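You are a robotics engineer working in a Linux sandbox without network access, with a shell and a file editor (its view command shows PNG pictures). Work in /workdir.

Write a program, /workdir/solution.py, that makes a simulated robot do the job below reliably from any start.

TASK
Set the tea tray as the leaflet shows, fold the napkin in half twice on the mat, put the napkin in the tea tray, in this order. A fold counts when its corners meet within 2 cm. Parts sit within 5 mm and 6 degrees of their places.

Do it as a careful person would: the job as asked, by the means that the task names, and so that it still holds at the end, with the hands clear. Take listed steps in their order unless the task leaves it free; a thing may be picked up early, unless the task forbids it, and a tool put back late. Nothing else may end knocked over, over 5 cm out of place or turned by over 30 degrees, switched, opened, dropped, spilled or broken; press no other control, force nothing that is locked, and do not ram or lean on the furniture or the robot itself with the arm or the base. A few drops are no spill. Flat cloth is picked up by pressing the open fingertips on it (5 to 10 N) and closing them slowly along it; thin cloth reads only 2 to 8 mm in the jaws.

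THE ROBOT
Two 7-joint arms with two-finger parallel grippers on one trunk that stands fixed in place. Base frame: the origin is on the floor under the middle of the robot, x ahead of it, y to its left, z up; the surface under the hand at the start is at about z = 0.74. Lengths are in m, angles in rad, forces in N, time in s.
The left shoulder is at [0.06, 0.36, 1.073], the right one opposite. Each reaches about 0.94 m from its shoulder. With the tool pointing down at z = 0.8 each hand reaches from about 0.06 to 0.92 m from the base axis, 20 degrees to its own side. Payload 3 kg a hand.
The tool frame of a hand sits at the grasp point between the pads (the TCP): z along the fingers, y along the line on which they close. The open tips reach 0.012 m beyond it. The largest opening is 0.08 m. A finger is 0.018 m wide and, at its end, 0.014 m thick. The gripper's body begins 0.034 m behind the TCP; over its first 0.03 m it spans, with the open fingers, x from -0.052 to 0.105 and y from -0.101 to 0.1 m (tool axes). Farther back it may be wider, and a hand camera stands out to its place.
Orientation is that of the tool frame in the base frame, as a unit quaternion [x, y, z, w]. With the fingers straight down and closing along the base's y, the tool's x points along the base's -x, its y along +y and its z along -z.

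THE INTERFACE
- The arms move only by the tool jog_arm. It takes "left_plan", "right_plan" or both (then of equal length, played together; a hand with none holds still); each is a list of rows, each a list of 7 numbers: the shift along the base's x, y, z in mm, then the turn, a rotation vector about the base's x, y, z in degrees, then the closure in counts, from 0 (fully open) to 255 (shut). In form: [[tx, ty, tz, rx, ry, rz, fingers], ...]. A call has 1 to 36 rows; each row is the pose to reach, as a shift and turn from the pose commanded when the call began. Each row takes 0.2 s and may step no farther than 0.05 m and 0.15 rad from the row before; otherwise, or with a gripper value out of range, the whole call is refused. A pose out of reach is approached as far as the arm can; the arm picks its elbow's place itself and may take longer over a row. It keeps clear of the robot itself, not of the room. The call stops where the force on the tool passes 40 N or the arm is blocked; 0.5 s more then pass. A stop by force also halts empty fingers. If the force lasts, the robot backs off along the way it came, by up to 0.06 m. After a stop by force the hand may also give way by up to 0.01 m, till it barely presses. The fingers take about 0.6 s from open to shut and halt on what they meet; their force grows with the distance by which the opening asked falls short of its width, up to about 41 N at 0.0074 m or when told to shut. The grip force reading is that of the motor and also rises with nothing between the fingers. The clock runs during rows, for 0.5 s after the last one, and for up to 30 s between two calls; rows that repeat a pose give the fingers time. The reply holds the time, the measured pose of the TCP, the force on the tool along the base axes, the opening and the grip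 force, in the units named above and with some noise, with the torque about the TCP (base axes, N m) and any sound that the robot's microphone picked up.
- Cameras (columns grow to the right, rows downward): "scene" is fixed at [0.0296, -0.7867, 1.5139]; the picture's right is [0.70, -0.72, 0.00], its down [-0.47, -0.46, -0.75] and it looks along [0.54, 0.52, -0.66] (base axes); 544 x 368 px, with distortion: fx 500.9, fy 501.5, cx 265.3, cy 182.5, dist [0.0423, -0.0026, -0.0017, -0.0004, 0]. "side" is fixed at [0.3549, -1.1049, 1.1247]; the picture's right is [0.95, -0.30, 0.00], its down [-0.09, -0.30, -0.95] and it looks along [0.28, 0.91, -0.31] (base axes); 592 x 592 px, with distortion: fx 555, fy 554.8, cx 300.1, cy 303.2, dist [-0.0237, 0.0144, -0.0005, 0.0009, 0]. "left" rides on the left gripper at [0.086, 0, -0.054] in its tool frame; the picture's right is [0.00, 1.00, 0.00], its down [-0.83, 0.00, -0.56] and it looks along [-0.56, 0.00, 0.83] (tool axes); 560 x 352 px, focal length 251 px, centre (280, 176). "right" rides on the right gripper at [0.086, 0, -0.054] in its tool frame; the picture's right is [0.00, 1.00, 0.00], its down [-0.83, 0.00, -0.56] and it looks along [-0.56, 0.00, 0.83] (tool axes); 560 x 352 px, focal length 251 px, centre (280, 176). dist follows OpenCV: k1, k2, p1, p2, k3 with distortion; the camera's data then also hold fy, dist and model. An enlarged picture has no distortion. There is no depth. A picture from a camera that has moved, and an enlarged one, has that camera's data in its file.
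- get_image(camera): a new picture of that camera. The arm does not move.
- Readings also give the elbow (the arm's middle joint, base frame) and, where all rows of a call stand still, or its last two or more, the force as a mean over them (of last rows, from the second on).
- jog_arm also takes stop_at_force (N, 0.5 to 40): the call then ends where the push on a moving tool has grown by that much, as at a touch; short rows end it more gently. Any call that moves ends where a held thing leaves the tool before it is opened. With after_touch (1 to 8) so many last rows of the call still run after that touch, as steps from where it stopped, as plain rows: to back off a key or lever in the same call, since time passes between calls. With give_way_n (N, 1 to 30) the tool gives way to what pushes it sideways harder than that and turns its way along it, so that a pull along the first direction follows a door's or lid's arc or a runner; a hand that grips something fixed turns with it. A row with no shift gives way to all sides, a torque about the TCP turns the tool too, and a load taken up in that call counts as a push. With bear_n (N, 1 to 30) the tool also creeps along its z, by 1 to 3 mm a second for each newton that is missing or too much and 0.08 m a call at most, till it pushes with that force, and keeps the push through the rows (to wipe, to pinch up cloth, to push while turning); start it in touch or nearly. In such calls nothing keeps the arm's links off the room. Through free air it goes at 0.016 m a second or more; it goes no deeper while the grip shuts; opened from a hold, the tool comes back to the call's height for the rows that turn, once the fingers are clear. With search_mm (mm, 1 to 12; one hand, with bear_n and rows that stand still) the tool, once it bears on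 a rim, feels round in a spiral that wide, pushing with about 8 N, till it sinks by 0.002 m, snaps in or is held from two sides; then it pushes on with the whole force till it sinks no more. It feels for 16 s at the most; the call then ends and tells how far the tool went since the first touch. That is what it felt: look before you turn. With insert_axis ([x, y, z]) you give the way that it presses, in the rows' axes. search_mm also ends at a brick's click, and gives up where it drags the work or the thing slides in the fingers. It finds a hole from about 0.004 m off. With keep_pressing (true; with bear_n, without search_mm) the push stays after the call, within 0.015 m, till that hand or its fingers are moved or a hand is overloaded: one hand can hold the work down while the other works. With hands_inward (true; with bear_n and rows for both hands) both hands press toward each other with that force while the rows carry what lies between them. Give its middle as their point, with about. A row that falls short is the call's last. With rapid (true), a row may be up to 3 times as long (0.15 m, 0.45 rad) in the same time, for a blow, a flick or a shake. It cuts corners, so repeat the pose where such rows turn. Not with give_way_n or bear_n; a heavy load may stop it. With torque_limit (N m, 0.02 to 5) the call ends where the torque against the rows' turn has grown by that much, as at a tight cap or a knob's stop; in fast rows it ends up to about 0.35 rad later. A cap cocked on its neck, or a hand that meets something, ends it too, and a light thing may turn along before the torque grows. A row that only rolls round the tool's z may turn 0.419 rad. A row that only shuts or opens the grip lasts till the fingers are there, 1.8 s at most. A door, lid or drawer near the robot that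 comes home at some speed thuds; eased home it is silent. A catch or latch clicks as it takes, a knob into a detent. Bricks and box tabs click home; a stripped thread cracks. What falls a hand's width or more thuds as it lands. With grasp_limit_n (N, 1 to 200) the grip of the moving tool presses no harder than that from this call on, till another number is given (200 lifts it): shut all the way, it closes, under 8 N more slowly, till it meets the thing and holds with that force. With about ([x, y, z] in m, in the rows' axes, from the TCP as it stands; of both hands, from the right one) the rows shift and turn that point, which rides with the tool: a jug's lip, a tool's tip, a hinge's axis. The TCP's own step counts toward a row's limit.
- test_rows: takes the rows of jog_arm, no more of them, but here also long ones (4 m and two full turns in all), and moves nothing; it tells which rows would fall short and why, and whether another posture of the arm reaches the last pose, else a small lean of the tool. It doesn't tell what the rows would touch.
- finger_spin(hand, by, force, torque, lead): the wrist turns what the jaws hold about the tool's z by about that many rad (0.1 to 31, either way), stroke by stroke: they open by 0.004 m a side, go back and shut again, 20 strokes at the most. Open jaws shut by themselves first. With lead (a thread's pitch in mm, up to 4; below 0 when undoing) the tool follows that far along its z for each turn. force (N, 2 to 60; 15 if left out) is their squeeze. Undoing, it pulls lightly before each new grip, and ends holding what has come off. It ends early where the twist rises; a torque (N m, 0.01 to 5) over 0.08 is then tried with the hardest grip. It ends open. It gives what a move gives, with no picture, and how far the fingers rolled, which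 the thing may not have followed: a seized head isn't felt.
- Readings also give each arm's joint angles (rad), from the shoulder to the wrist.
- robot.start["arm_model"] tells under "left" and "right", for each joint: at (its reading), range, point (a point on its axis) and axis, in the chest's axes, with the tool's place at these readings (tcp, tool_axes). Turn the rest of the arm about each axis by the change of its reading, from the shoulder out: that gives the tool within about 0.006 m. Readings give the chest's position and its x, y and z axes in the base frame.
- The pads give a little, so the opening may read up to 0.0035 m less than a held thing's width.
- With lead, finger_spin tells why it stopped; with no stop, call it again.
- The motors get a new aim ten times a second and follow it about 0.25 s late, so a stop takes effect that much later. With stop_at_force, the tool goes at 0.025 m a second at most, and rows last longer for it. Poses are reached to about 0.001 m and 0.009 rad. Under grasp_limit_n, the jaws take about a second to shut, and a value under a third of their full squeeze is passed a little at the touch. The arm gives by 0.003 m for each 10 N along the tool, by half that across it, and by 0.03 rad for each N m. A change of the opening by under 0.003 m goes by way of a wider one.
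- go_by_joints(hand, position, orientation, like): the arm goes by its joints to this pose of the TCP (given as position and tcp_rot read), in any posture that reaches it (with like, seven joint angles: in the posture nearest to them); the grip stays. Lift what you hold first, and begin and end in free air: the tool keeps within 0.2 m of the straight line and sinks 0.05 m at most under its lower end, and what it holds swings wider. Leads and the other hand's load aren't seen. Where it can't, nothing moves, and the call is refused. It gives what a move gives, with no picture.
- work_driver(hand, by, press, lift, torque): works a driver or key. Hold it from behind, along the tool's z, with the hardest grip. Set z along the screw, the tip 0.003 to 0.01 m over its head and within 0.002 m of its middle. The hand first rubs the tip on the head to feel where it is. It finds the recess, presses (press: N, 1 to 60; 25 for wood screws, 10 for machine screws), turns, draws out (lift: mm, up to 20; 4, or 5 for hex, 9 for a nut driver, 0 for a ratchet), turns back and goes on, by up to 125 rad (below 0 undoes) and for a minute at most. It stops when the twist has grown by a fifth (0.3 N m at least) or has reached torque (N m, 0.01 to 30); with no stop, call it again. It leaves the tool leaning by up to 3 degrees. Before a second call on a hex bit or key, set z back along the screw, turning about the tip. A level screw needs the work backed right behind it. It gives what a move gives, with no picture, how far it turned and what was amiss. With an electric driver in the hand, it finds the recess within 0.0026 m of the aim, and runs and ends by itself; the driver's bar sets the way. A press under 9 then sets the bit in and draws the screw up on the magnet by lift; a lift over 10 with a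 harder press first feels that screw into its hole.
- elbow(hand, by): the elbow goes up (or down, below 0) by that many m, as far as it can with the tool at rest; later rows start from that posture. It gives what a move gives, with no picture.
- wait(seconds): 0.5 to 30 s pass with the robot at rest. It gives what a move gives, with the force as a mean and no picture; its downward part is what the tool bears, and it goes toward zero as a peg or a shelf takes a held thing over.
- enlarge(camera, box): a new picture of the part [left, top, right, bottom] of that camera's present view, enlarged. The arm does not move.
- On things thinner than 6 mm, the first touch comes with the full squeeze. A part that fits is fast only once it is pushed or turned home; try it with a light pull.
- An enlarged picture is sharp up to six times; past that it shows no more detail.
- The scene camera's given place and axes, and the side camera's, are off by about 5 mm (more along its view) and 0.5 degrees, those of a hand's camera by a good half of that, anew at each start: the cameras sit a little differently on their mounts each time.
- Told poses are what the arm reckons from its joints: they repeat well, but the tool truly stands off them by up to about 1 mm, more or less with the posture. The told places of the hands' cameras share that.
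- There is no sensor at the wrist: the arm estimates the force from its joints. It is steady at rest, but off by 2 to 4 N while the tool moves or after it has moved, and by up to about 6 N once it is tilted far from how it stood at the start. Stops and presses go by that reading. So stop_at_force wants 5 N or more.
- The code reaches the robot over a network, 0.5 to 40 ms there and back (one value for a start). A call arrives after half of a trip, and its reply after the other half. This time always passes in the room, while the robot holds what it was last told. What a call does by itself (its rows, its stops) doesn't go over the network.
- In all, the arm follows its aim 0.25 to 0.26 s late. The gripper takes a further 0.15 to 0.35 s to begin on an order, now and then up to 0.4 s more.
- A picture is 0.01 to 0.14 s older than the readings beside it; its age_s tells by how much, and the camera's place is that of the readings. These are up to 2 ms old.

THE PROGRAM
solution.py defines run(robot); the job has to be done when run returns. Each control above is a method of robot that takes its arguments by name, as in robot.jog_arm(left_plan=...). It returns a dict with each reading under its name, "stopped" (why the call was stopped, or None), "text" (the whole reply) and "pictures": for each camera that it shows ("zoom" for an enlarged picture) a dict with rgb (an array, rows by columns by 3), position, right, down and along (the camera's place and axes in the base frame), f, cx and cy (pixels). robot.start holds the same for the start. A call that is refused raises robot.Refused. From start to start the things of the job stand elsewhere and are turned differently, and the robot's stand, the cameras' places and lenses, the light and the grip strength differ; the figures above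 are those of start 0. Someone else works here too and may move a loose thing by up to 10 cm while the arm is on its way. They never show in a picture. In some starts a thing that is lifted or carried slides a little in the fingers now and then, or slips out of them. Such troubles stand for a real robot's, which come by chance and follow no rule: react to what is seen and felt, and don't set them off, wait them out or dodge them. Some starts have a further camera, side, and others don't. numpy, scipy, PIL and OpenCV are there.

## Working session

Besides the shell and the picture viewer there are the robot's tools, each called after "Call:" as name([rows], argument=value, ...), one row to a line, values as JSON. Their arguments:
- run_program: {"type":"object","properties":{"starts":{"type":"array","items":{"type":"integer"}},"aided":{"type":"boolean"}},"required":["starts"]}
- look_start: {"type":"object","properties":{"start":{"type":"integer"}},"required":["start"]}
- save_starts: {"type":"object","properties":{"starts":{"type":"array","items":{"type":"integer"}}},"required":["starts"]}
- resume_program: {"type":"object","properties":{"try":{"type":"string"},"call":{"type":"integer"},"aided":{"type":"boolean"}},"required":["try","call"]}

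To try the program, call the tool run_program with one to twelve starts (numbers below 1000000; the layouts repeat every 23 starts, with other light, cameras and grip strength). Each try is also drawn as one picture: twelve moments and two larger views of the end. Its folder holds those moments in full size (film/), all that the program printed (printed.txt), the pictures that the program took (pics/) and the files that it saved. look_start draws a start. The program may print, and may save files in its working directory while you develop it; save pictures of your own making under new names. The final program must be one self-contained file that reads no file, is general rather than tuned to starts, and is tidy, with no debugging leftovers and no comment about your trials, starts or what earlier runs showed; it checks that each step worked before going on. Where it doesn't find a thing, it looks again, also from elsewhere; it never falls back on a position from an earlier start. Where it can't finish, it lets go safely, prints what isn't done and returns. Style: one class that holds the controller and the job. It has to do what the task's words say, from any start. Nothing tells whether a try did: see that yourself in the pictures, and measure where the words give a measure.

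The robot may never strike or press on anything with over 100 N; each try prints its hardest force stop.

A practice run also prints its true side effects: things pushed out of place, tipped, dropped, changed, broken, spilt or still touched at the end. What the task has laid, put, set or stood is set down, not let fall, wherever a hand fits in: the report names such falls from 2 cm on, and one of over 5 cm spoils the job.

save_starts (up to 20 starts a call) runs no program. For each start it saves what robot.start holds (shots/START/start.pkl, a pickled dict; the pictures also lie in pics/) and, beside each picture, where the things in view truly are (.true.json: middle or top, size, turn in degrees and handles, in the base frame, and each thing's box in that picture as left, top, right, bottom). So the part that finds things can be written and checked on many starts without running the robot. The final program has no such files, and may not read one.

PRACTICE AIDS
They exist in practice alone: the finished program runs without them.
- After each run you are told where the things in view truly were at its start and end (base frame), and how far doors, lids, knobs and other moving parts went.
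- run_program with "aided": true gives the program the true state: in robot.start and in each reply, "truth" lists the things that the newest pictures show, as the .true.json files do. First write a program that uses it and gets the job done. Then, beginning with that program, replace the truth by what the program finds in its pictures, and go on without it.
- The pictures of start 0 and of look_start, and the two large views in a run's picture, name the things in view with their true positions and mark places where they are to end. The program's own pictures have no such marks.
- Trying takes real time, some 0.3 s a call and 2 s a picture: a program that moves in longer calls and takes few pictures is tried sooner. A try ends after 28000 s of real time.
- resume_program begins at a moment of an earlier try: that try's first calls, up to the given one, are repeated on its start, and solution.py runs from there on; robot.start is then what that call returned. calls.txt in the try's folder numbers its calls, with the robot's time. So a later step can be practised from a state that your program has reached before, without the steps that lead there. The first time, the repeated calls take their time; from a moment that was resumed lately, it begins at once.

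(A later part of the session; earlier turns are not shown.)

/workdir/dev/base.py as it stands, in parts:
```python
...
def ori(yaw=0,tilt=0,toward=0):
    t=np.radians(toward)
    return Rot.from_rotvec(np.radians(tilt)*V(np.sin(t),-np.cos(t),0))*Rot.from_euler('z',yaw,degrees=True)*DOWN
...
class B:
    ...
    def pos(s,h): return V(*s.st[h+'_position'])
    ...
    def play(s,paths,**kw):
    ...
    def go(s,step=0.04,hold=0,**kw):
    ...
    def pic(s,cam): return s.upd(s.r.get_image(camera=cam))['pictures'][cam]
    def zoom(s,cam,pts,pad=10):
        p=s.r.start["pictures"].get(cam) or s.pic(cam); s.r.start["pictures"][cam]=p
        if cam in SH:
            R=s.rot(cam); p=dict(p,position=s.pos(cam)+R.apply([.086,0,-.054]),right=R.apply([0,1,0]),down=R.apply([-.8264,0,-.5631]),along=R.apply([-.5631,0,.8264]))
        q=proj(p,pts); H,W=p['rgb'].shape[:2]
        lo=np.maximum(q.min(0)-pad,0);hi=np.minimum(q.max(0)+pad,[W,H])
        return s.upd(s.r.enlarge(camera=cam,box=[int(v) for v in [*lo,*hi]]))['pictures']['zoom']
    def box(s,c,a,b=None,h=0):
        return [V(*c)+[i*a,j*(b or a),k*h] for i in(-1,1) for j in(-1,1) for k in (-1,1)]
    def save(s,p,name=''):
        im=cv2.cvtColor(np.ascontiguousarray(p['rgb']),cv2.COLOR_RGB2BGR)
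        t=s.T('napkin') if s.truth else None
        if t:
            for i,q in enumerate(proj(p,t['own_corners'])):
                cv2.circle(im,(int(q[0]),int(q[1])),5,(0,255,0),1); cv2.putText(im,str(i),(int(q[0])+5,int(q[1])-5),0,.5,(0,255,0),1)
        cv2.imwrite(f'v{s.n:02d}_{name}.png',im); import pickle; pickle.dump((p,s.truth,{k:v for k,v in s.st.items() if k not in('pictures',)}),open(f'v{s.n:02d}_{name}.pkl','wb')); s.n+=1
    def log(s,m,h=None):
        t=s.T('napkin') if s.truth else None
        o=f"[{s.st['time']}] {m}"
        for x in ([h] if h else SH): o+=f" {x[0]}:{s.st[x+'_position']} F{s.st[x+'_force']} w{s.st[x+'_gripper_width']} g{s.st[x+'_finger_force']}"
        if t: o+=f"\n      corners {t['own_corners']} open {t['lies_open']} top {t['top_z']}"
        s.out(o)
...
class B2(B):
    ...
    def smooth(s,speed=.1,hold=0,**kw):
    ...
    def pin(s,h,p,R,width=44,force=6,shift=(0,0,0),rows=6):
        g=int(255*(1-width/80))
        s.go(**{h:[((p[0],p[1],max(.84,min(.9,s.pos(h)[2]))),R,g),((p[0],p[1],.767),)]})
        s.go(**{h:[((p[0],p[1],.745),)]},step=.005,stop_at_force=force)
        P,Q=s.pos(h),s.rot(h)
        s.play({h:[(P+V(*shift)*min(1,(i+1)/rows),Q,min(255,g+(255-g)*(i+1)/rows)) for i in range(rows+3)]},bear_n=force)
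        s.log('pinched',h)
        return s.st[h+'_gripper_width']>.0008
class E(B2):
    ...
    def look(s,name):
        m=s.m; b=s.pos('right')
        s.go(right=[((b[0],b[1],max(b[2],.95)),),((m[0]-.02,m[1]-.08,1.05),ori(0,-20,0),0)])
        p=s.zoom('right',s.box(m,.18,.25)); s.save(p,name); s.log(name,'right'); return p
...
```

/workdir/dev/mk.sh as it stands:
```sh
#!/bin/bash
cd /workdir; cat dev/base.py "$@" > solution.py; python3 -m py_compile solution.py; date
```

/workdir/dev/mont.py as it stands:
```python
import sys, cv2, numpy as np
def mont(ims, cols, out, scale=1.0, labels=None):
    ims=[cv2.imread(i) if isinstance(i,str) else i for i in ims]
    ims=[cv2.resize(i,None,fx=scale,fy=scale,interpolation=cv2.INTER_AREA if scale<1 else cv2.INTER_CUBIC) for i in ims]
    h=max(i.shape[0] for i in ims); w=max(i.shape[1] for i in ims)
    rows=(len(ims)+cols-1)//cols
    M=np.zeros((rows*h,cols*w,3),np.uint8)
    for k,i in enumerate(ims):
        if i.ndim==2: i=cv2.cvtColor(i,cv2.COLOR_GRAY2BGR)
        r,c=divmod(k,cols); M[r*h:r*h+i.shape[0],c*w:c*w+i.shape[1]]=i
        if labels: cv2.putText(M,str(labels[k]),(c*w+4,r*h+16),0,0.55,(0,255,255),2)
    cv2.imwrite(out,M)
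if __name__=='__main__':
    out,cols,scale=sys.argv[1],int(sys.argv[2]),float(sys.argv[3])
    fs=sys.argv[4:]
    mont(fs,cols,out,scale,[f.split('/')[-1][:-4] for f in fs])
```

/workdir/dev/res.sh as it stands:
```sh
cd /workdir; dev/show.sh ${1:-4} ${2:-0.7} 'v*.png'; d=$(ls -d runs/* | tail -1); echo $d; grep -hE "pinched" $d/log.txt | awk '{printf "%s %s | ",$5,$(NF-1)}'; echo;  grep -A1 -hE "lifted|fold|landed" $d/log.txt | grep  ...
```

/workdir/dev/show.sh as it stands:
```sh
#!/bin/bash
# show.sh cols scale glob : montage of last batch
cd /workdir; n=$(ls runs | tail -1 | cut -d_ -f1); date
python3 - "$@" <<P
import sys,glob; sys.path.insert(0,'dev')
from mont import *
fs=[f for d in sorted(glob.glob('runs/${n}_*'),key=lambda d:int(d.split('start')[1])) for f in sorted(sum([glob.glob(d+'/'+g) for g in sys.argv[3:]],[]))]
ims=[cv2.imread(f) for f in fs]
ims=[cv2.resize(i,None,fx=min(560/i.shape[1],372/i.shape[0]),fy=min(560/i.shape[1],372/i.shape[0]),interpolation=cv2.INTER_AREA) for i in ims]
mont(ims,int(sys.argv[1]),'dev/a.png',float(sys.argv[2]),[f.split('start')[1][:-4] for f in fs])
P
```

Call:
resume_program(try="010_start9", call=89, aided=true)

```text
start 9: the program ran to its end; ended at 234 s after 14 calls; force stops 0; side effects: none; picture: runs/014_start9/film.png
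truly, at the start (base frame, m): tea tray middle [0.512, -0.371, 0.751], turned -162.0 degrees; tea caddy middle [0.826, 0.295, 0.776], turned -46.0 degrees; sugar tin middle [0.432, 0.463, 0.767], turned 3.0 degrees; milk powder tin middle [0.66, 0.414, 0.765], turned -51.0 degrees; enamel cup middle [0.539, 0.498, 0.771], turned 101.0 degrees; napkin middle [0.502, 0.113, 0.76], its own corners [[0.448, 0.207, 0.744], [0.479, 0.094, 0.744], [0.543, -0.033, 0.744], [0.547, 0.193, 0.744]], 31% lying open; mat top [0.52, 0.095, 0.743], turned -90.0 degrees; tea tray top [0.548, -0.36, 0.746], turned -162.0 degrees; tea tray leaflet middle [0.849, -0.033, 0.873], turned -99.0 degrees
truly, at the end (base frame, m): tea tray middle [0.512, -0.371, 0.751], turned -162.0 degrees; tea caddy middle [0.826, 0.295, 0.776], turned -46.0 degrees; sugar tin middle [0.432, 0.463, 0.767], turned 3.0 degrees; milk powder tin middle [0.66, 0.414, 0.765], turned -51.0 degrees; enamel cup middle [0.539, 0.498, 0.771], turned 101.0 degrees; napkin middle [0.594, 0.05, 0.753], its own corners [[0.663, -0.059, 0.744], [0.649, -0.049, 0.744], [0.694, 0.145, 0.744], [0.607, 0.04, 0.766]], 29% lying open; mat top [0.52, 0.095, 0.743], turned -90.0 degrees; tea tray top [0.548, -0.36, 0.746], turned -162.0 degrees; tea tray leaflet middle [0.849, -0.033, 0.873], turned -99.0 degrees
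```

```bash
cd /workdir; dev/res.sh 4 0.85
```

```text
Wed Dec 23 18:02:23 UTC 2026
runs/014_start9
0.7568] w0.0034 | 
      corners [[0.663, -0.059, 0.744], [0.649, -0.049, 0.744], [0.694, 0.145, 0.744], [0.612, 0.045, 0.766]] open 0.29 top 0.788
      corners [[0.663, -0.059, 0.744], [0.649, -0.049, 0.744], [0.694, 0.145, 0.744], [0.607, 0.04, 0.766]] open 0.29 top 0.781
```

View /workdir/dev/a.png

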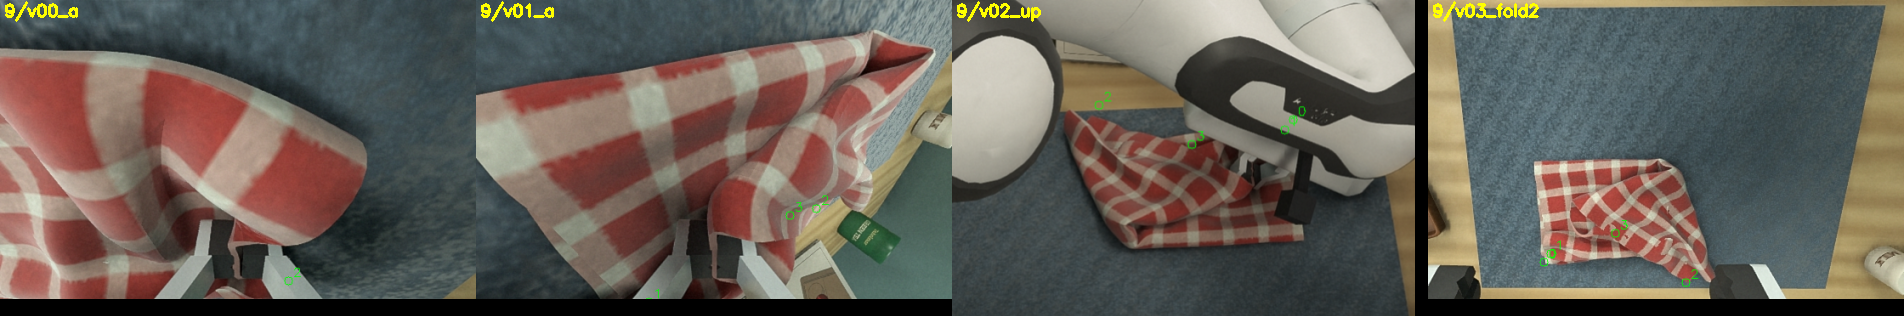

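```bash
cd /workdir; cat > dev/e7.py <<'E'
def run(robot):
    s=E(robot); m=s.m
    s.go(right=[((.5,-.35,1.05),ori(0))],left=[((.58,.3,.95),ori(0))])
    s.pin('left',(.585,.270-.039),ori(0,2.7,-90),78,force=7,shift=(0,-.039,0),rows=10)
    s.log('lifted')
    s.smooth(left=[((.585,.17,.81),ori(0)),((.55,.05,1.0),),((.55,.15,1.05),)],speed=.08,hold=3)
    s.log('lifted'); s.save(s.zoom('scene',s.box([.55,.15,.9],.1,.15,.17)),'up')
    s.smooth(left=[((.55,.15,1.0),),((.55,-.02,.87),)],speed=.08)
    s.log('lifted'); s.save(s.pic('left'),'a'); s.save(s.zoom('scene',s.box(m+[.05,-.05,.05],.1,.15,.05)),'up')
    C=s.C(); b=C[:2].mean(0); x=b[0]-.075; y=b[1]-.075
    s.smooth(left=[((x,y-.03,.83),),((x,y+.015,.79),),((x,y,.760),)],speed=.06)
    s.log('landed'); s.save(s.pic('left'),'a')
    P=s.pos('left')
    s.play({'left':[(P+[0,.039*i/10,0],ori(0),255-25*i) for i in range(1,11)]})
    s.save(s.pic('left'),'a')
    s.go(left=[(P+[0,.05,.06],),((.55,.35,1.05),ori(0))],step=.02)
    s.look('fold2')
E
dev/mk.sh dev/e7.py
```

```text
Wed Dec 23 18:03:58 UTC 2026
```

Call:
resume_program(try="010_start9", call=89, aided=true)

```text
start 9: the program ran to its end; ended at 239 s after 18 calls; force stops 0; side effects: none; picture: runs/015_start9/film.png
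truly, at the start (base frame, m): tea tray middle [0.512, -0.371, 0.751], turned -162.0 degrees; tea caddy middle [0.826, 0.295, 0.776], turned -46.0 degrees; sugar tin middle [0.432, 0.463, 0.767], turned 3.0 degrees; milk powder tin middle [0.66, 0.414, 0.765], turned -51.0 degrees; enamel cup middle [0.539, 0.498, 0.771], turned 101.0 degrees; napkin middle [0.502, 0.113, 0.76], its own corners [[0.448, 0.207, 0.744], [0.479, 0.094, 0.744], [0.543, -0.033, 0.744], [0.547, 0.193, 0.744]], 31% lying open; mat top [0.52, 0.095, 0.743], turned -90.0 degrees; tea tray top [0.548, -0.36, 0.746], turned -162.0 degrees; tea tray leaflet middle [0.849, -0.033, 0.873], turned -99.0 degrees
truly, at the end (base frame, m): tea tray middle [0.512, -0.371, 0.751], turned -162.0 degrees; tea caddy middle [0.826, 0.295, 0.776], turned -46.0 degrees; sugar tin middle [0.432, 0.463, 0.767], turned 3.0 degrees; milk powder tin middle [0.66, 0.414, 0.765], turned -51.0 degrees; enamel cup middle [0.539, 0.498, 0.771], turned 101.0 degrees; napkin middle [0.508, 0.131, 0.755], its own corners [[0.587, 0.105, 0.752], [0.538, 0.211, 0.744], [0.562, 0.148, 0.778], [0.56, 0.129, 0.775]], 20% lying open; mat top [0.52, 0.095, 0.743], turned -90.0 degrees; tea tray top [0.548, -0.36, 0.746], turned -162.0 degrees; tea tray leaflet middle [0.849, -0.033, 0.873], turned -99.0 degrees
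```

```bash
cd /workdir; dev/res.sh 3 0.8
```

```text
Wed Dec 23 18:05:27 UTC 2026
runs/015_start9
0.7565] w0.0038 | 
      corners [[0.663, -0.058, 0.744], [0.649, -0.048, 0.744], [0.616, 0.243, 0.75], [0.63, 0.236, 0.761]] open 0.36 top 0.775
      corners [[0.615, 0.109, 0.772], [0.531, 0.2, 0.763], [0.588, 0.198, 1.038], [0.598, 0.189, 1.044]] open 0.1 top 1.066
      corners [[0.596, 0.11, 0.753], [0.527, 0.201, 0.758], [0.598, 0.024, 0.858], [0.606, 0.01, 0.869]] open 0.23 top 0.89
      corners [[0.595, 0.108, 0.754], [0.535, 0.194, 0.761], [0.528, 0.11, 0.781], [0.55, 0.102, 0.778]] open 0.19 top 0.786
      corners [[0.587, 0.105, 0.752], [0.538, 0.211, 0.744], [0.562, 0.148, 0.778], [0.56, 0.129, 0.775]] open 0.2 top 0.79
```

View /workdir/dev/a.png

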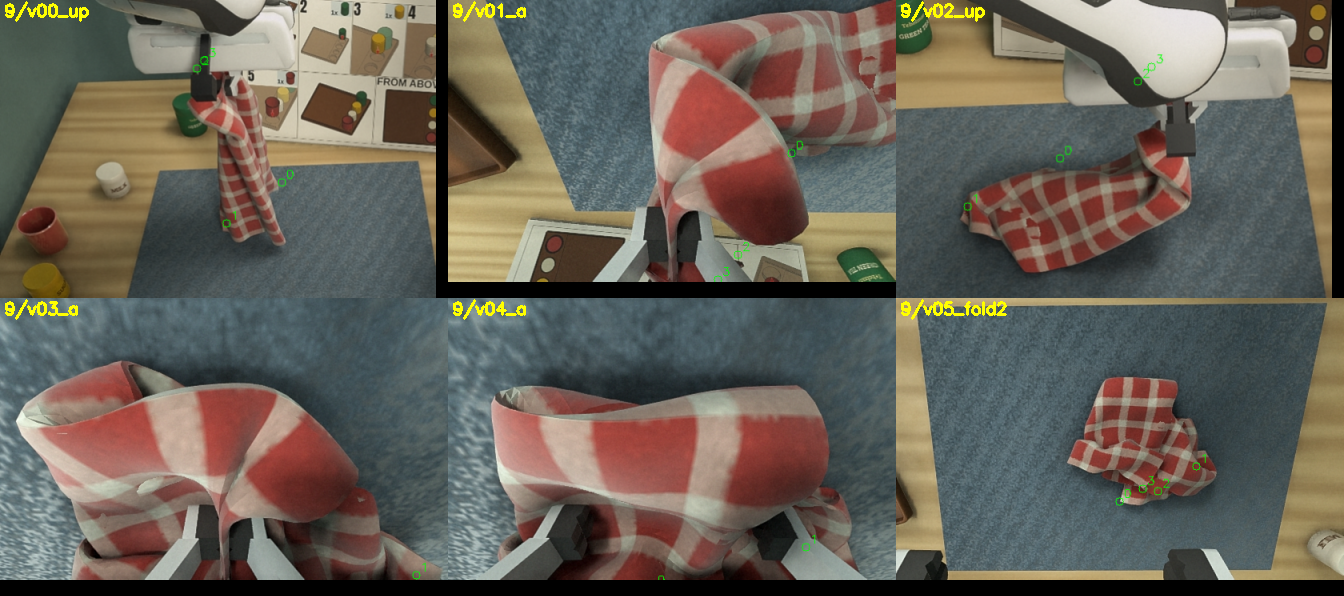

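```bash
cd /workdir; ls; ls dev runs; cat dev/base.py; cat dev/mk.sh dev/show.sh dev/res.sh
```

```text
__pycache__
dev
pics
runs
shots
solution.py
start0
dev:
a.png
b.png
base.py
e1.py
e2.py
e3.py
e4.py
e5.py
e6.py
e7.py
mk.sh
mont.py
res.sh
show.sh

runs:
003_start18
004_start12
004_start17
004_start22
004_start9
005_start0
006_start12
006_start9
007_start11
007_start12
007_start15
007_start6
007_start9
008_start12
008_start15
008_start6
008_start9
009_start12
009_start15
009_start6
009_start9
010_start9
011_start9
012_start9
013_start9
014_start9
015_start9
import cv2, numpy as np, time
from scipy.spatial.transform import Rotation as Rot, Slerp
DOWN = Rot.from_quat([0,1,0,0])
SH={'left':np.array([.06,.36,1.073]),'right':np.array([.06,-.36,1.073])}
def V(*a): return np.array(a,float)
def ori(yaw=0,tilt=0,toward=0):
    t=np.radians(toward)
    return Rot.from_rotvec(np.radians(tilt)*V(np.sin(t),-np.cos(t),0))*Rot.from_euler('z',yaw,degrees=True)*DOWN
def proj(p,P):
    d=np.asarray(P)-p['position']; z=d@p['along']
    return np.stack([p['cx']+p['f']*(d@p['right'])/z,p['cy']+p.get('fy',p['f'])*(d@p['down'])/z],-1)
class B:
    def __init__(s,robot):
        s.r=robot; s.st=dict(robot.start); s.grip={h:255*(1-s.st[h+"_gripper_width"]/.0801) if s.st[h+"_gripper_width"]>.012 else 255 for h in SH}; s.n=0
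        s.truth=robot.start.get('truth')
    def upd(s,r):
        s.st.update(r)
        if r.get('truth'): s.truth=r['truth']
        return r
    def T(s,name):
        for t in s.truth:
            if t['name']==name: return t
    def pos(s,h): return V(*s.st[h+'_position'])
    def rot(s,h): return Rot.from_quat(s.st[h+'_tcp_rot'])
    def play(s,paths,**kw):
        n=len(next(iter(paths.values())))
        for a in range(0,n,36):
            args={}
            for h,path in paths.items():
                p0,r0=s.pos(h),s.rot(h)
                args[h+'_plan']=[[*((p-p0)*1000).tolist(),*np.degrees((r*r0.inv()).as_rotvec()).tolist(),int(np.clip(g,0,255))] for p,r,g in path[a:a+36]]
                s.grip[h]=path[a:a+36][-1][2]
            r=s.upd(s.r.jog_arm(**args,**kw))
            if r['stopped']:
                s.out('  stopped: '+r['stopped'][:90]); break
        return r
    def go(s,step=0.04,hold=0,**kw):
        ways={h:kw.pop(h) for h in('left','right') if h in kw}
        cur={h:(s.pos(h),s.rot(h),s.grip[h]) for h in ways}
        paths={h:[] for h in ways}
        for k in range(len(next(iter(ways.values())))):
            n=1; tg={}
            for h in ways:
                w=list(ways[h][k])+[None]*2
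                tg[h]=tuple(c if v is None else v for c,v in zip(cur[h],w[:3]))
                tg[h]=(V(*tg[h][0]),)+tg[h][1:]
                n=max(n,np.linalg.norm(tg[h][0]-cur[h][0])/step,(tg[h][1]*cur[h][1].inv()).magnitude()/0.13)
            n=int(np.ceil(n))
            for h in ways:
                rv=(tg[h][1]*cur[h][1].inv()).as_rotvec()
                for i in range(1,n+1):
                    f=i/n
                    paths[h].append((cur[h][0]+(tg[h][0]-cur[h][0])*f,Rot.from_rotvec(rv*f)*cur[h][1],tg[h][2]))
                cur[h]=tg[h]
        for h in ways: paths[h]+=[paths[h][-1]]*hold
        return s.play(paths,**kw)
    def fingers(s,h,g,rows=4,**kw):
        g0=s.grip[h]
        return s.play({h:[(s.pos(h),s.rot(h),g0+(g-g0)*(i+1)/rows) for i in range(rows)]},**kw)
    def pic(s,cam): return s.upd(s.r.get_image(camera=cam))['pictures'][cam]
    def zoom(s,cam,pts,pad=10):
        p=s.r.start["pictures"].get(cam) or s.pic(cam); s.r.start["pictures"][cam]=p
        if cam in SH:
            R=s.rot(cam); p=dict(p,position=s.pos(cam)+R.apply([.086,0,-.054]),right=R.apply([0,1,0]),down=R.apply([-.8264,0,-.5631]),along=R.apply([-.5631,0,.8264]))
        q=proj(p,pts); H,W=p['rgb'].shape[:2]
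        lo=np.maximum(q.min(0)-pad,0);hi=np.minimum(q.max(0)+pad,[W,H])
        return s.upd(s.r.enlarge(camera=cam,box=[int(v) for v in [*lo,*hi]]))['pictures']['zoom']
    def box(s,c,a,b=None,h=0):
        return [V(*c)+[i*a,j*(b or a),k*h] for i in(-1,1) for j in(-1,1) for k in (-1,1)]
    def save(s,p,name=''):
        im=cv2.cvtColor(np.ascontiguousarray(p['rgb']),cv2.COLOR_RGB2BGR)
        t=s.T('napkin') if s.truth else None
        if t:
            for i,q in enumerate(proj(p,t['own_corners'])):
                cv2.circle(im,(int(q[0]),int(q[1])),5,(0,255,0),1); cv2.putText(im,str(i),(int(q[0])+5,int(q[1])-5),0,.5,(0,255,0),1)
        cv2.imwrite(f'v{s.n:02d}_{name}.png',im); import pickle; pickle.dump((p,s.truth,{k:v for k,v in s.st.items() if k not in('pictures',)}),open(f'v{s.n:02d}_{name}.pkl','wb')); s.n+=1
    def log(s,m,h=None):
        t=s.T('napkin') if s.truth else None
        o=f"[{s.st['time']}] {m}"
        for x in ([h] if h else SH): o+=f" {x[0]}:{s.st[x+'_position']} F{s.st[x+'_force']} w{s.st[x+'_gripper_width']} g{s.st[x+'_finger_force']}"
        if t: o+=f"\n      corners {t['own_corners']} open {t['lies_open']} top {t['top_z']}"
        s.out(o)
    def out(s,*o):
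        open('log.txt','a').write(' '.join(map(str,o))+'\n')
    def pinch(s,h,p,R,width=40,force=6):
        g=int(255*(1-width/80))
        s.go(**{h:[((p[0],p[1],.84),R,g),((p[0],p[1],.765),)]})
        s.go(**{h:[((p[0],p[1],.745),)]},step=.005,stop_at_force=force)
        s.log('down',h)
        P,Q=s.pos(h),s.rot(h)
        s.play({h:[(P,Q,min(255,g+(255-g)*(i+1)/6)) for i in range(9)]},bear_n=force)
        s.log('pinched',h)
    def rect(s,p,c,half,z=.744,res=.001):
        xs=c[0]+half[0]-np.arange(int(2*half[0]/res))*res; ys=c[1]+half[1]-np.arange(int(2*half[1]/res))*res
        X,Y=np.meshgrid(xs,ys,indexing='ij'); q=proj(p,np.stack([X,Y,X*0+z],-1)).astype(np.float32)-.5
        return cv2.remap(np.ascontiguousarray(p['rgb']),q[...,0],q[...,1],cv2.INTER_LINEAR),X,Y
    def exposed(s,p,c):
        im,X,Y=s.rect(p,c,(.035,.035)); im=im.astype(float)
        m=(im[...,0]>im[...,2]*1.08+2); d=np.hypot(X-c[0],Y-c[1])<.035
        f=m[d].mean(); v=V((X-c[0])[m&d].mean(),(Y-c[1])[m&d].mean()) if f else V(1,0)
        return f,np.degrees(np.arctan2(v[1],v[0]))
    def corner(s,h,i,p,inset=.03,width=30,near=None):
        C=np.array(s.T('napkin')['own_corners']); f,a=s.exposed(p,C[i]); d=V(np.cos(np.radians(a)),np.sin(np.radians(a)))
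        yaw=wrap(a,near if near is not None else (-90 if h=='left' else 90),180)
        s.out('corner',i,f,a,yaw)
        s.go(**{h:[((C[i,0],C[i,1],.95),ori(yaw))]})
        for k in range(3):
            s.pinch(h,C[i,:2]+d*(inset+k*.008),ori(yaw),width=width+8*k)
            if s.st[h+'_gripper_width']>.0008: return True
            s.save(s.pic(h),'miss')
            s.go(**{h:[(s.pos(h)+[0,0,.05],)]})
def wrap(a,c,per=360): return (a-c+per/2)%per-per/2+c
def U(a): return V(np.cos(np.radians(a)),np.sin(np.radians(a)),0)
class B2(B):
    def C(s): return np.array(s.T('napkin')['own_corners'])
    def smooth(s,speed=.1,hold=0,**kw):
        ways={h:kw.pop(h) for h in('left','right') if h in kw}; K={}
        for h,w in ways.items():
            k=[(s.pos(h),s.rot(h),s.grip[h])]
            for x in w:
                x=list(x)+[None]*2; k.append(tuple(c if v is None else v for c,v in zip(k[-1],x[:3])))
            K[h]=k
        n=len(k)
        L=np.cumsum([0]+[max(max(np.linalg.norm(V(*K[h][i+1][0])-K[h][i][0]),(K[h][i+1][1]*K[h][i][1].inv()).magnitude()*speed/.42,1e-4) for h in K) for i in range(n-1)])
        N=int(np.ceil(L[-1]/speed/.2))+1; t=np.arange(1,N+1)/N; t=(t-np.sin(2*np.pi*t)/2/np.pi*.5)*L[-1]; t=np.minimum(t,L[-1])
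        paths={}
        for h,k in K.items():
            P=np.array([np.interp(t,L,[x[0][j] for x in k]) for j in range(3)]).T; R=Slerp(L,Rot.concatenate([x[1] for x in k]))(t); G=np.interp(t,L,[x[2] for x in k])
            paths[h]=[(P[i],R[i],G[i]) for i in range(N)]; paths[h]+=[paths[h][-1]]*hold
        return s.play(paths,**kw)
    def pin(s,h,p,R,width=44,force=6,shift=(0,0,0),rows=6):
        g=int(255*(1-width/80))
        s.go(**{h:[((p[0],p[1],max(.84,min(.9,s.pos(h)[2]))),R,g),((p[0],p[1],.767),)]})
        s.go(**{h:[((p[0],p[1],.745),)]},step=.005,stop_at_force=force)
        P,Q=s.pos(h),s.rot(h)
        s.play({h:[(P+V(*shift)*min(1,(i+1)/rows),Q,min(255,g+(255-g)*(i+1)/rows)) for i in range(rows+3)]},bear_n=force)
        s.log('pinched',h)
        return s.st[h+'_gripper_width']>.0008
class E(B2):
    m=V(.52,.095,.743)
    def look(s,name):
        m=s.m; b=s.pos('right')
        s.go(right=[((b[0],b[1],max(b[2],.95)),),((m[0]-.02,m[1]-.08,1.05),ori(0,-20,0),0)])
        p=s.zoom('right',s.box(m,.18,.25)); s.save(p,name); s.log(name,'right'); return p
    def park(s):
        a,b=s.pos('left'),s.pos('right')
        s.go(left=[(a+[0,0,.1],),((.5,.42,1.1),)],right=[(b+[0,0,.1],),(b+[0,0,.3],)])
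    def edge(s,A,Bc,w=36,along=.016,rim=.016):
        e=A-Bc; e[2]=0; e/=np.linalg.norm(e); nrm=V(-e[1],e[0],0); ang=np.degrees(np.arctan2(e[1],e[0]))-90
        if nrm@(V(*s.T('napkin')['centre'])-A)<0: nrm=-nrm
        s.go(right=[((.5,-.25,1.05),ori(90))],left=[((.5,.4,1.05),ori(-90))])
        for h,c,sg in(('left',A,1),('right',Bc,-1)):
            for ww in (w,w+8,w+16):
                q=c-e*sg*along+nrm*(ww/2000+rim)
                if s.pin(h,q,ori(ang-90*sg),ww,shift=nrm*ww/2000): break
                s.go(**{h:[(s.pos(h)+[0,0,.05],)]})
            s.save(s.pic(h),'grip')
        s.d=np.linalg.norm(s.pos('left')-s.pos('right'))/2
    def two(s,*w,**k): s.smooth(left=[((x,s.m[1]+s.d,z),ori(-90)) for x,z in w],right=[((x,s.m[1]-s.d,z),ori(90)) for x,z in w],**k)
    def unpin(s,shift,w=36,rows=5):
        g=255*(1-w/80)
        s.play({h:[(s.pos(h)+V(*shift)*min(1,(i+1)/rows),s.rot(h),255+(g-255)*min(1,(i+1)/rows)) for i in range(rows+2)] for h in SH})
#!/bin/bash
cd /workdir; cat dev/base.py "$@" > solution.py; python3 -m py_compile solution.py; date
#!/bin/bash
# show.sh cols scale glob : montage of last batch
cd /workdir; n=$(ls runs | tail -1 | cut -d_ -f1); date
python3 - "$@" <<P
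import sys,glob; sys.path.insert(0,'dev')
from mont import *
fs=[f for d in sorted(glob.glob('runs/${n}_*'),key=lambda d:int(d.split('start')[1])) for f in sorted(sum([glob.glob(d+'/'+g) for g in sys.argv[3:]],[]))]
ims=[cv2.imread(f) for f in fs]
ims=[cv2.resize(i,None,fx=min(560/i.shape[1],372/i.shape[0]),fy=min(560/i.shape[1],372/i.shape[0]),interpolation=cv2.INTER_AREA) for i in ims]
mont(ims,int(sys.argv[1]),'dev/a.png',float(sys.argv[2]),[f.split('start')[1][:-4] for f in fs])
P
cd /workdir; dev/show.sh ${1:-4} ${2:-0.7} 'v*.png'; d=$(ls -d runs/* | tail -1); echo $d; grep -hE "pinched" $d/log.txt | awk '{printf "%s %s | ",$5,$(NF-1)}'; echo;  grep -A1 -hE "lifted|fold|landed" $d/log.txt | grep corners | cut -c1-150; grep -h "limit\|blocked" $d/log.txt
```

```bash
cd /workdir; cat dev/e6.py; cat dev/e7.py; cat shots/0/pics/*scene.true.json
```

```text
class E(B2):
    m=V(.52,.095,.743)
    def look(s,name):
        m=s.m; b=s.pos('right')
        s.go(right=[((b[0],b[1],max(b[2],.95)),),((m[0]-.02,m[1]-.08,1.05),ori(0,-20,0),0)])
        p=s.zoom('right',s.box(m,.18,.25)); s.save(p,name); s.log(name,'right'); return p
    def park(s):
        a,b=s.pos('left'),s.pos('right')
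        s.go(left=[(a+[0,0,.1],),((.5,.42,1.1),)],right=[(b+[0,0,.1],),(b+[0,0,.3],)])
    def edge(s,A,Bc,w=36,along=.016,rim=.016):
        e=A-Bc; e[2]=0; e/=np.linalg.norm(e); nrm=V(-e[1],e[0],0); ang=np.degrees(np.arctan2(e[1],e[0]))-90
        if nrm@(V(*s.T('napkin')['centre'])-A)<0: nrm=-nrm
        s.go(right=[((.5,-.25,1.05),ori(90))],left=[((.5,.4,1.05),ori(-90))])
        for h,c,sg in(('left',A,1),('right',Bc,-1)):
            for ww in (w,w+8,w+16):
                q=c-e*sg*along+nrm*(ww/2000+rim)
                if s.pin(h,q,ori(ang-90*sg),ww,shift=nrm*ww/2000): break
                s.go(**{h:[(s.pos(h)+[0,0,.05],)]})
            s.save(s.pic(h),'grip')
        s.d=np.linalg.norm(s.pos('left')-s.pos('right'))/2
    def two(s,*w,**k): s.smooth(left=[((x,s.m[1]+s.d,z),ori(-90)) for x,z in w],right=[((x,s.m[1]-s.d,z),ori(90)) for x,z in w],**k)
    def unpin(s,shift,w=36,rows=5):
        g=255*(1-w/80)
        s.play({h:[(s.pos(h)+V(*shift)*min(1,(i+1)/rows),s.rot(h),255+(g-255)*min(1,(i+1)/rows)) for i in range(rows+2)] for h in SH})
def run(robot):
    s=E(robot); m=s.m
    C=s.C()
    s.edge(C[2],C[1],w=40,along=.025,rim=.02); s.d=.125
    s.two((.45,.85),(m[0]+.15,1.08),hold=3)
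    s.two((m[0]+.17,1.02),(m[0]-.11,.757))
    s.unpin((-.018,0,0)); s.park(); s.look('flat')
    C=s.C(); far=sorted(np.argsort(-C[:,0])[:2],key=lambda i:-C[i,1])
    s.edge(C[far[0]],C[far[1]])
    s.two((m[0]+.08,.85),(m[0]+.13,1.07),hold=5)
    s.two((m[0]+.13,1.01),(m[0]-.05,.89))
    s.save(s.pic('left'),'half'); s.log('half'); s.save(s.zoom('scene',s.box(m,.2,.25,.05)),'half'); C=s.C(); x=C[C[:,2]<.76,0].mean()
    s.two((x-.10,.86),(x-.04,.81),(x-.05,.758))
    s.log('landed')
    s.unpin((.018,0,0))
    s.park()
    s.look('fold1')
def run(robot):
    s=E(robot); m=s.m
    s.go(right=[((.5,-.35,1.05),ori(0))],left=[((.58,.3,.95),ori(0))])
    s.pin('left',(.585,.270-.039),ori(0,2.7,-90),78,force=7,shift=(0,-.039,0),rows=10)
    s.log('lifted')
    s.smooth(left=[((.585,.17,.81),ori(0)),((.55,.05,1.0),),((.55,.15,1.05),)],speed=.08,hold=3)
    s.log('lifted'); s.save(s.zoom('scene',s.box([.55,.15,.9],.1,.15,.17)),'up')
    s.smooth(left=[((.55,.15,1.0),),((.55,-.02,.87),)],speed=.08)
    s.log('lifted'); s.save(s.pic('left'),'a'); s.save(s.zoom('scene',s.box(m+[.05,-.05,.05],.1,.15,.05)),'up')
    C=s.C(); b=C[:2].mean(0); x=b[0]-.075; y=b[1]-.075
    s.smooth(left=[((x,y-.03,.83),),((x,y+.015,.79),),((x,y,.760),)],speed=.06)
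    s.log('landed'); s.save(s.pic('left'),'a')
    P=s.pos('left')
    s.play({'left':[(P+[0,.039*i/10,0],ori(0),255-25*i) for i in range(1,11)]})
    s.save(s.pic('left'),'a')
    s.go(left=[(P+[0,.05,.06],),((.55,.35,1.05),ori(0))],step=.02)
    s.look('fold2')
{"time_s": 0.0, "things": [{"name": "tea tray", "centre": [0.597, -0.429, 0.751], "size": [0.3, 0.28, 0.022], "yaw": 28.0, "tilt": 0, "foot_top_z": [0.74, 0.762], "box": [253, 189, 422, 339]}, {"name": "tea caddy", "centre": [0.768, 0.355, 0.776], "size": [0.055, 0.055, 0.073], "yaw": -107.0, "tilt": 0, "foot_top_z": [0.74, 0.813], "box": [157, 60, 179, 90]}, {"name": "sugar tin", "centre": [0.587, 0.372, 0.767], "size": [0.051, 0.051, 0.055], "yaw": 173.0, "tilt": 0, "foot_top_z": [0.74, 0.795], "box": [101, 86, 124, 113]}, {"name": "milk powder tin", "centre": [0.488, 0.379, 0.765], "size": [0.047, 0.047, 0.051], "yaw": 177.0, "tilt": 0, "foot_top_z": [0.74, 0.791], "box": [67, 101, 90, 126]}, {"name": "enamel cup", "centre": [0.672, 0.409, 0.771], "size": [0.059, 0.058, 0.062], "yaw": 69.0, "tilt": 0, "foot_top_z": [0.74, 0.802], "box": [117, 67, 142, 96]}, {"name": "napkin", "centre": [0.58, 0.03, 0.762], "corners": [[0.713, -0.008, 0.759], [0.534, 0.124, 0.744], [0.482, 0.066, 0.744], [0.665, -0.058, 0.754]], "top_z": 0.818, "own_corners": [[0.534, 0.124, 0.744], [0.552, 0.016, 0.744], [0.627, 0.014, 0.773], [0.614, 0.112, 0.747]], "lies_open": 0.24, "box": [146, 134, 247, 177]}, {"name": "mat", "top": [0.57, 0.045, 0.743], "size": [0.5, 0.37], "yaw": -90.0}, {"name": "tea tray", "top": [0.564, -0.446, 0.746], "size": [0.21, 0.266], "yaw": 28.0}, {"name": "tea tray leaflet", "centre": [0.925, -0.056, 0.873], "size": [0.42, 0.193, 0.265], "yaw": -87.0, "tilt": 0, "foot_top_z": [0.74, 1.005], "box": [229, 21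, 405, 166]}]}
```

View /workdir/start0/pics/000_scene.png

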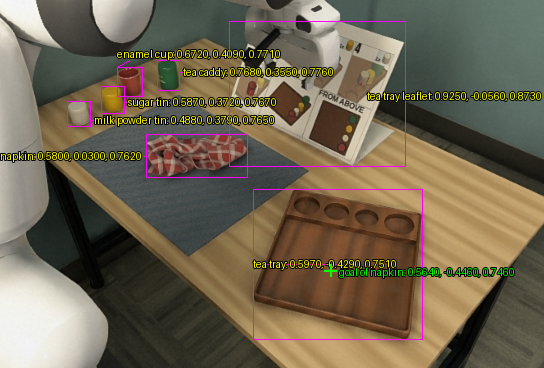

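```bash
cd /workdir; ls runs/010_start9 runs/009_start*; python3 - <<'P'
import json,glob,numpy as np
for s in range(23):
    T={}
    for f in glob.glob(f'shots/{s}/pics/*.true.json'):
        for t in json.load(open(f))['things']:
            T[t['name']+('2' if 'top' in t and t['name']=='tea tray' else '')]=t
    o=f"{s:2d} "
    for k in ['mat','tea tray','tea caddy','sugar tin','milk powder tin','enamel cup','tea tray leaflet']:
        t=T.get(k)
        if not t: o+=' ?';continue
        c=t.get('centre',t.get('top'))
        o+=f" {k.split()[-1][:4]}({c[0]:.2f},{c[1]:.2f}"+(f",{t['yaw']:.0f}" if k in('mat','tea tray','tea tray leaflet') else '')+")"
    print(o)
P
```

```text
runs/009_start12:
calls.txt
film
film.png
log.txt
pics
printed.txt
solution.py
v00_top.pkl
v00_top.png
v01_lay.pkl
v01_lay.png
v02_tri.pkl
v02_tri.png
v03_miss.pkl
v03_miss.png
v04_miss.pkl
v04_miss.png
v05_hang.pkl
v05_hang.png
v06_flat.pkl
v06_flat.png
v07_grip.pkl
v07_grip.png
v08_grip.pkl
v08_grip.png
v09_hang.pkl
v09_hang.png
v10_half.pkl
v10_half.png
v11_fold1.pkl
v11_fold1.png

runs/009_start15:
calls.txt
film
film.png
log.txt
pics
printed.txt
solution.py
v00_top.pkl
v00_top.png
v01_lay.pkl
v01_lay.png
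v02_tri.pkl
v02_tri.png
v03_miss.pkl
v03_miss.png
v04_miss.pkl
v04_miss.png
v05_miss.pkl
v05_miss.png
v06_hang.pkl
v06_hang.png
v07_flat.pkl
v07_flat.png
v08_grip.pkl
v08_grip.png

runs/009_start6:
calls.txt
film
film.png
log.txt
pics
printed.txt
solution.py
v00_top.pkl
v00_top.png
v01_lay.pkl
v01_lay.png
v02_tri.pkl
v02_tri.png
v03_hang.pkl
v03_hang.png
v04_flat.pkl
v04_flat.png
v05_grip.pkl
v05_grip.png

runs/009_start9:
calls.txt
film
film.png
log.txt
pics
printed.txt
solution.py
v00_top.pkl
v00_top.png
v01_lay.pkl
v01_lay.png
v02_tri.pkl
v02_tri.png
v03_miss.pkl
v03_miss.png
v04_hang.pkl
v04_hang.png
v05_flat.pkl
v05_flat.png
v06_grip.pkl
v06_grip.png
v07_grip.pkl
v07_grip.png
v08_hang.pkl
v08_hang.png
v09_half.pkl
v09_half.png
v10_fold1.pkl
v10_fold1.png

runs/010_start9:
calls.txt
film
film.png
log.txt
pics
printed.txt
solution.py
v00_grip.pkl
v00_grip.png
v01_grip.pkl
v01_grip.png
v02_flat.pkl
v02_flat.png
v03_grip.pkl
v03_grip.png
v04_grip.pkl
v04_grip.png
v05_half.pkl
v05_half.png
v06_half.pkl
v06_half.png
v07_fold1.pkl
v07_fold1.png
 0  mat(0.57,0.04,-90) tray(0.60,-0.43,28) cadd(0.77,0.35) tin(0.59,0.37) tin(0.49,0.38) cup(0.67,0.41) leaf(0.93,-0.06,-87)
 1  mat(0.73,-0.04,90) tray(0.68,0.45,-78) cadd(0.87,-0.37) tin(0.78,-0.45) tin(0.69,-0.34) cup(0.56,-0.43) leaf(0.38,0.02,91)
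 2  mat(0.73,-0.10,90) tray(0.73,0.41,-26) cadd(0.55,-0.46) tin(0.77,-0.44) tin(0.89,-0.48) cup(0.68,-0.46) leaf(0.42,-0.03,91)
 3  ? tray(0.44,-0.40,165) cadd(0.38,0.41) tin(0.28,0.43) tin(0.48,0.42) cup(0.62,0.36) leaf(0.74,0.06,-95)
 4  mat(0.73,-0.10,90) tray(0.70,0.38,105) cadd(0.54,-0.42) tin(0.74,-0.47) tin(0.85,-0.48) cup(0.64,-0.41) leaf(0.39,0.06,93)
 5  ? tray(0.64,0.39,179) cadd(0.52,-0.36) tin(0.73,-0.33) tin(0.92,-0.39) cup(0.70,-0.44) leaf(0.39,-0.01,98)
 6  mat(0.52,0.10,-90) tray(0.55,-0.34,167) cadd(0.82,0.32) tin(0.59,0.52) tin(0.70,0.39) cup(0.48,0.49) leaf(0.86,-0.03,-93)
 7  mat(0.73,-0.04,90) tray(0.69,0.43,73) cadd(0.53,-0.36) tin(0.78,-0.41) tin(0.66,-0.38) cup(0.90,-0.40) leaf(0.39,-0.02,93)
 8  mat(0.73,-0.10,90) tray(0.73,0.39,-45) cadd(0.61,-0.41) tin(0.87,-0.49) tin(0.73,-0.42) cup(0.68,-0.51) leaf(0.39,0.07,92)
 9  mat(0.52,0.10,-90) tray(0.51,-0.37,-162) cadd(0.83,0.29) tin(0.43,0.46) tin(0.66,0.41) cup(0.54,0.50) leaf(0.85,-0.03,-99)
10  mat(0.67,0.04,-90) tray(0.68,-0.40,-83) cadd(0.86,0.37) tin(0.70,0.32) tin(0.55,0.41) cup(0.71,0.43) leaf(1.00,-0.20,-94)
11  mat(0.52,0.10,-90) tray(0.55,-0.40,172) cadd(0.77,0.34) tin(0.45,0.49) tin(0.39,0.40) cup(0.55,0.46) leaf(0.87,0.04,-88)
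12  mat(0.47,0.04,-90) tray(0.54,-0.43,173) cadd(0.77,0.29) tin(0.33,0.35) tin(0.38,0.45) cup(0.50,0.41) leaf(0.81,-0.04,-92)
13  mat(0.78,-0.14,90) tray(0.76,0.34,-158) cadd(0.48,-0.40) tin(0.80,-0.51) tin(0.89,-0.51) cup(0.67,-0.45) leaf(0.44,0.02,88)
14  mat(0.67,0.04,-90) tray(0.67,-0.43,-84) cadd(0.88,0.38) tin(0.60,0.39) tin(0.75,0.45) cup(0.51,0.33) leaf(1.00,-0.15,-95)
15  mat(0.57,0.04,-90) tray(0.61,-0.41,161) cadd(0.83,0.21) tin(0.48,0.47) tin(0.41,0.35) cup(0.49,0.38) leaf(0.91,-0.07,-90)
16  mat(0.73,-0.04,90) tray(0.69,0.42,-111) cadd(0.54,-0.36) tin(0.87,-0.38) tin(0.64,-0.33) cup(0.73,-0.44) leaf(0.38,0.14,88)
17  mat(0.73,-0.14,90) tray(0.70,0.31,-9) cadd(0.46,-0.37) tin(0.74,-0.54) tin(0.59,-0.55) cup(0.80,-0.45) leaf(0.40,-0.07,83)
18  mat(0.73,-0.04,90) tray(0.70,0.41,-68) cadd(0.66,-0.38) tin(0.90,-0.35) tin(0.81,-0.46) cup(0.77,-0.34) leaf(0.37,0.10,90)
19  mat(0.73,-0.20,90) tray(0.69,0.28,-62) cadd(0.60,-0.60) tin(0.63,-0.51) tin(0.77,-0.60) cup(0.86,-0.59) leaf(0.37,-0.06,89)
20  mat(0.73,-0.20,90) tray(0.71,0.28,28) cadd(0.83,-0.50) tin(0.90,-0.57) tin(0.75,-0.53) cup(0.79,-0.62) leaf(0.37,-0.14,89)
21  mat(0.73,-0.14,90) tray(0.69,0.35,158) cadd(0.53,-0.49) tin(0.71,-0.50) tin(0.84,-0.55) cup(0.72,-0.42) leaf(0.42,-0.07,88)
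22  mat(0.73,-0.10,90) tray(0.76,0.37,-82) cadd(0.64,-0.40) tin(0.76,-0.40) tin(0.88,-0.44) cup(0.68,-0.52) leaf(0.39,-0.08,89)
```

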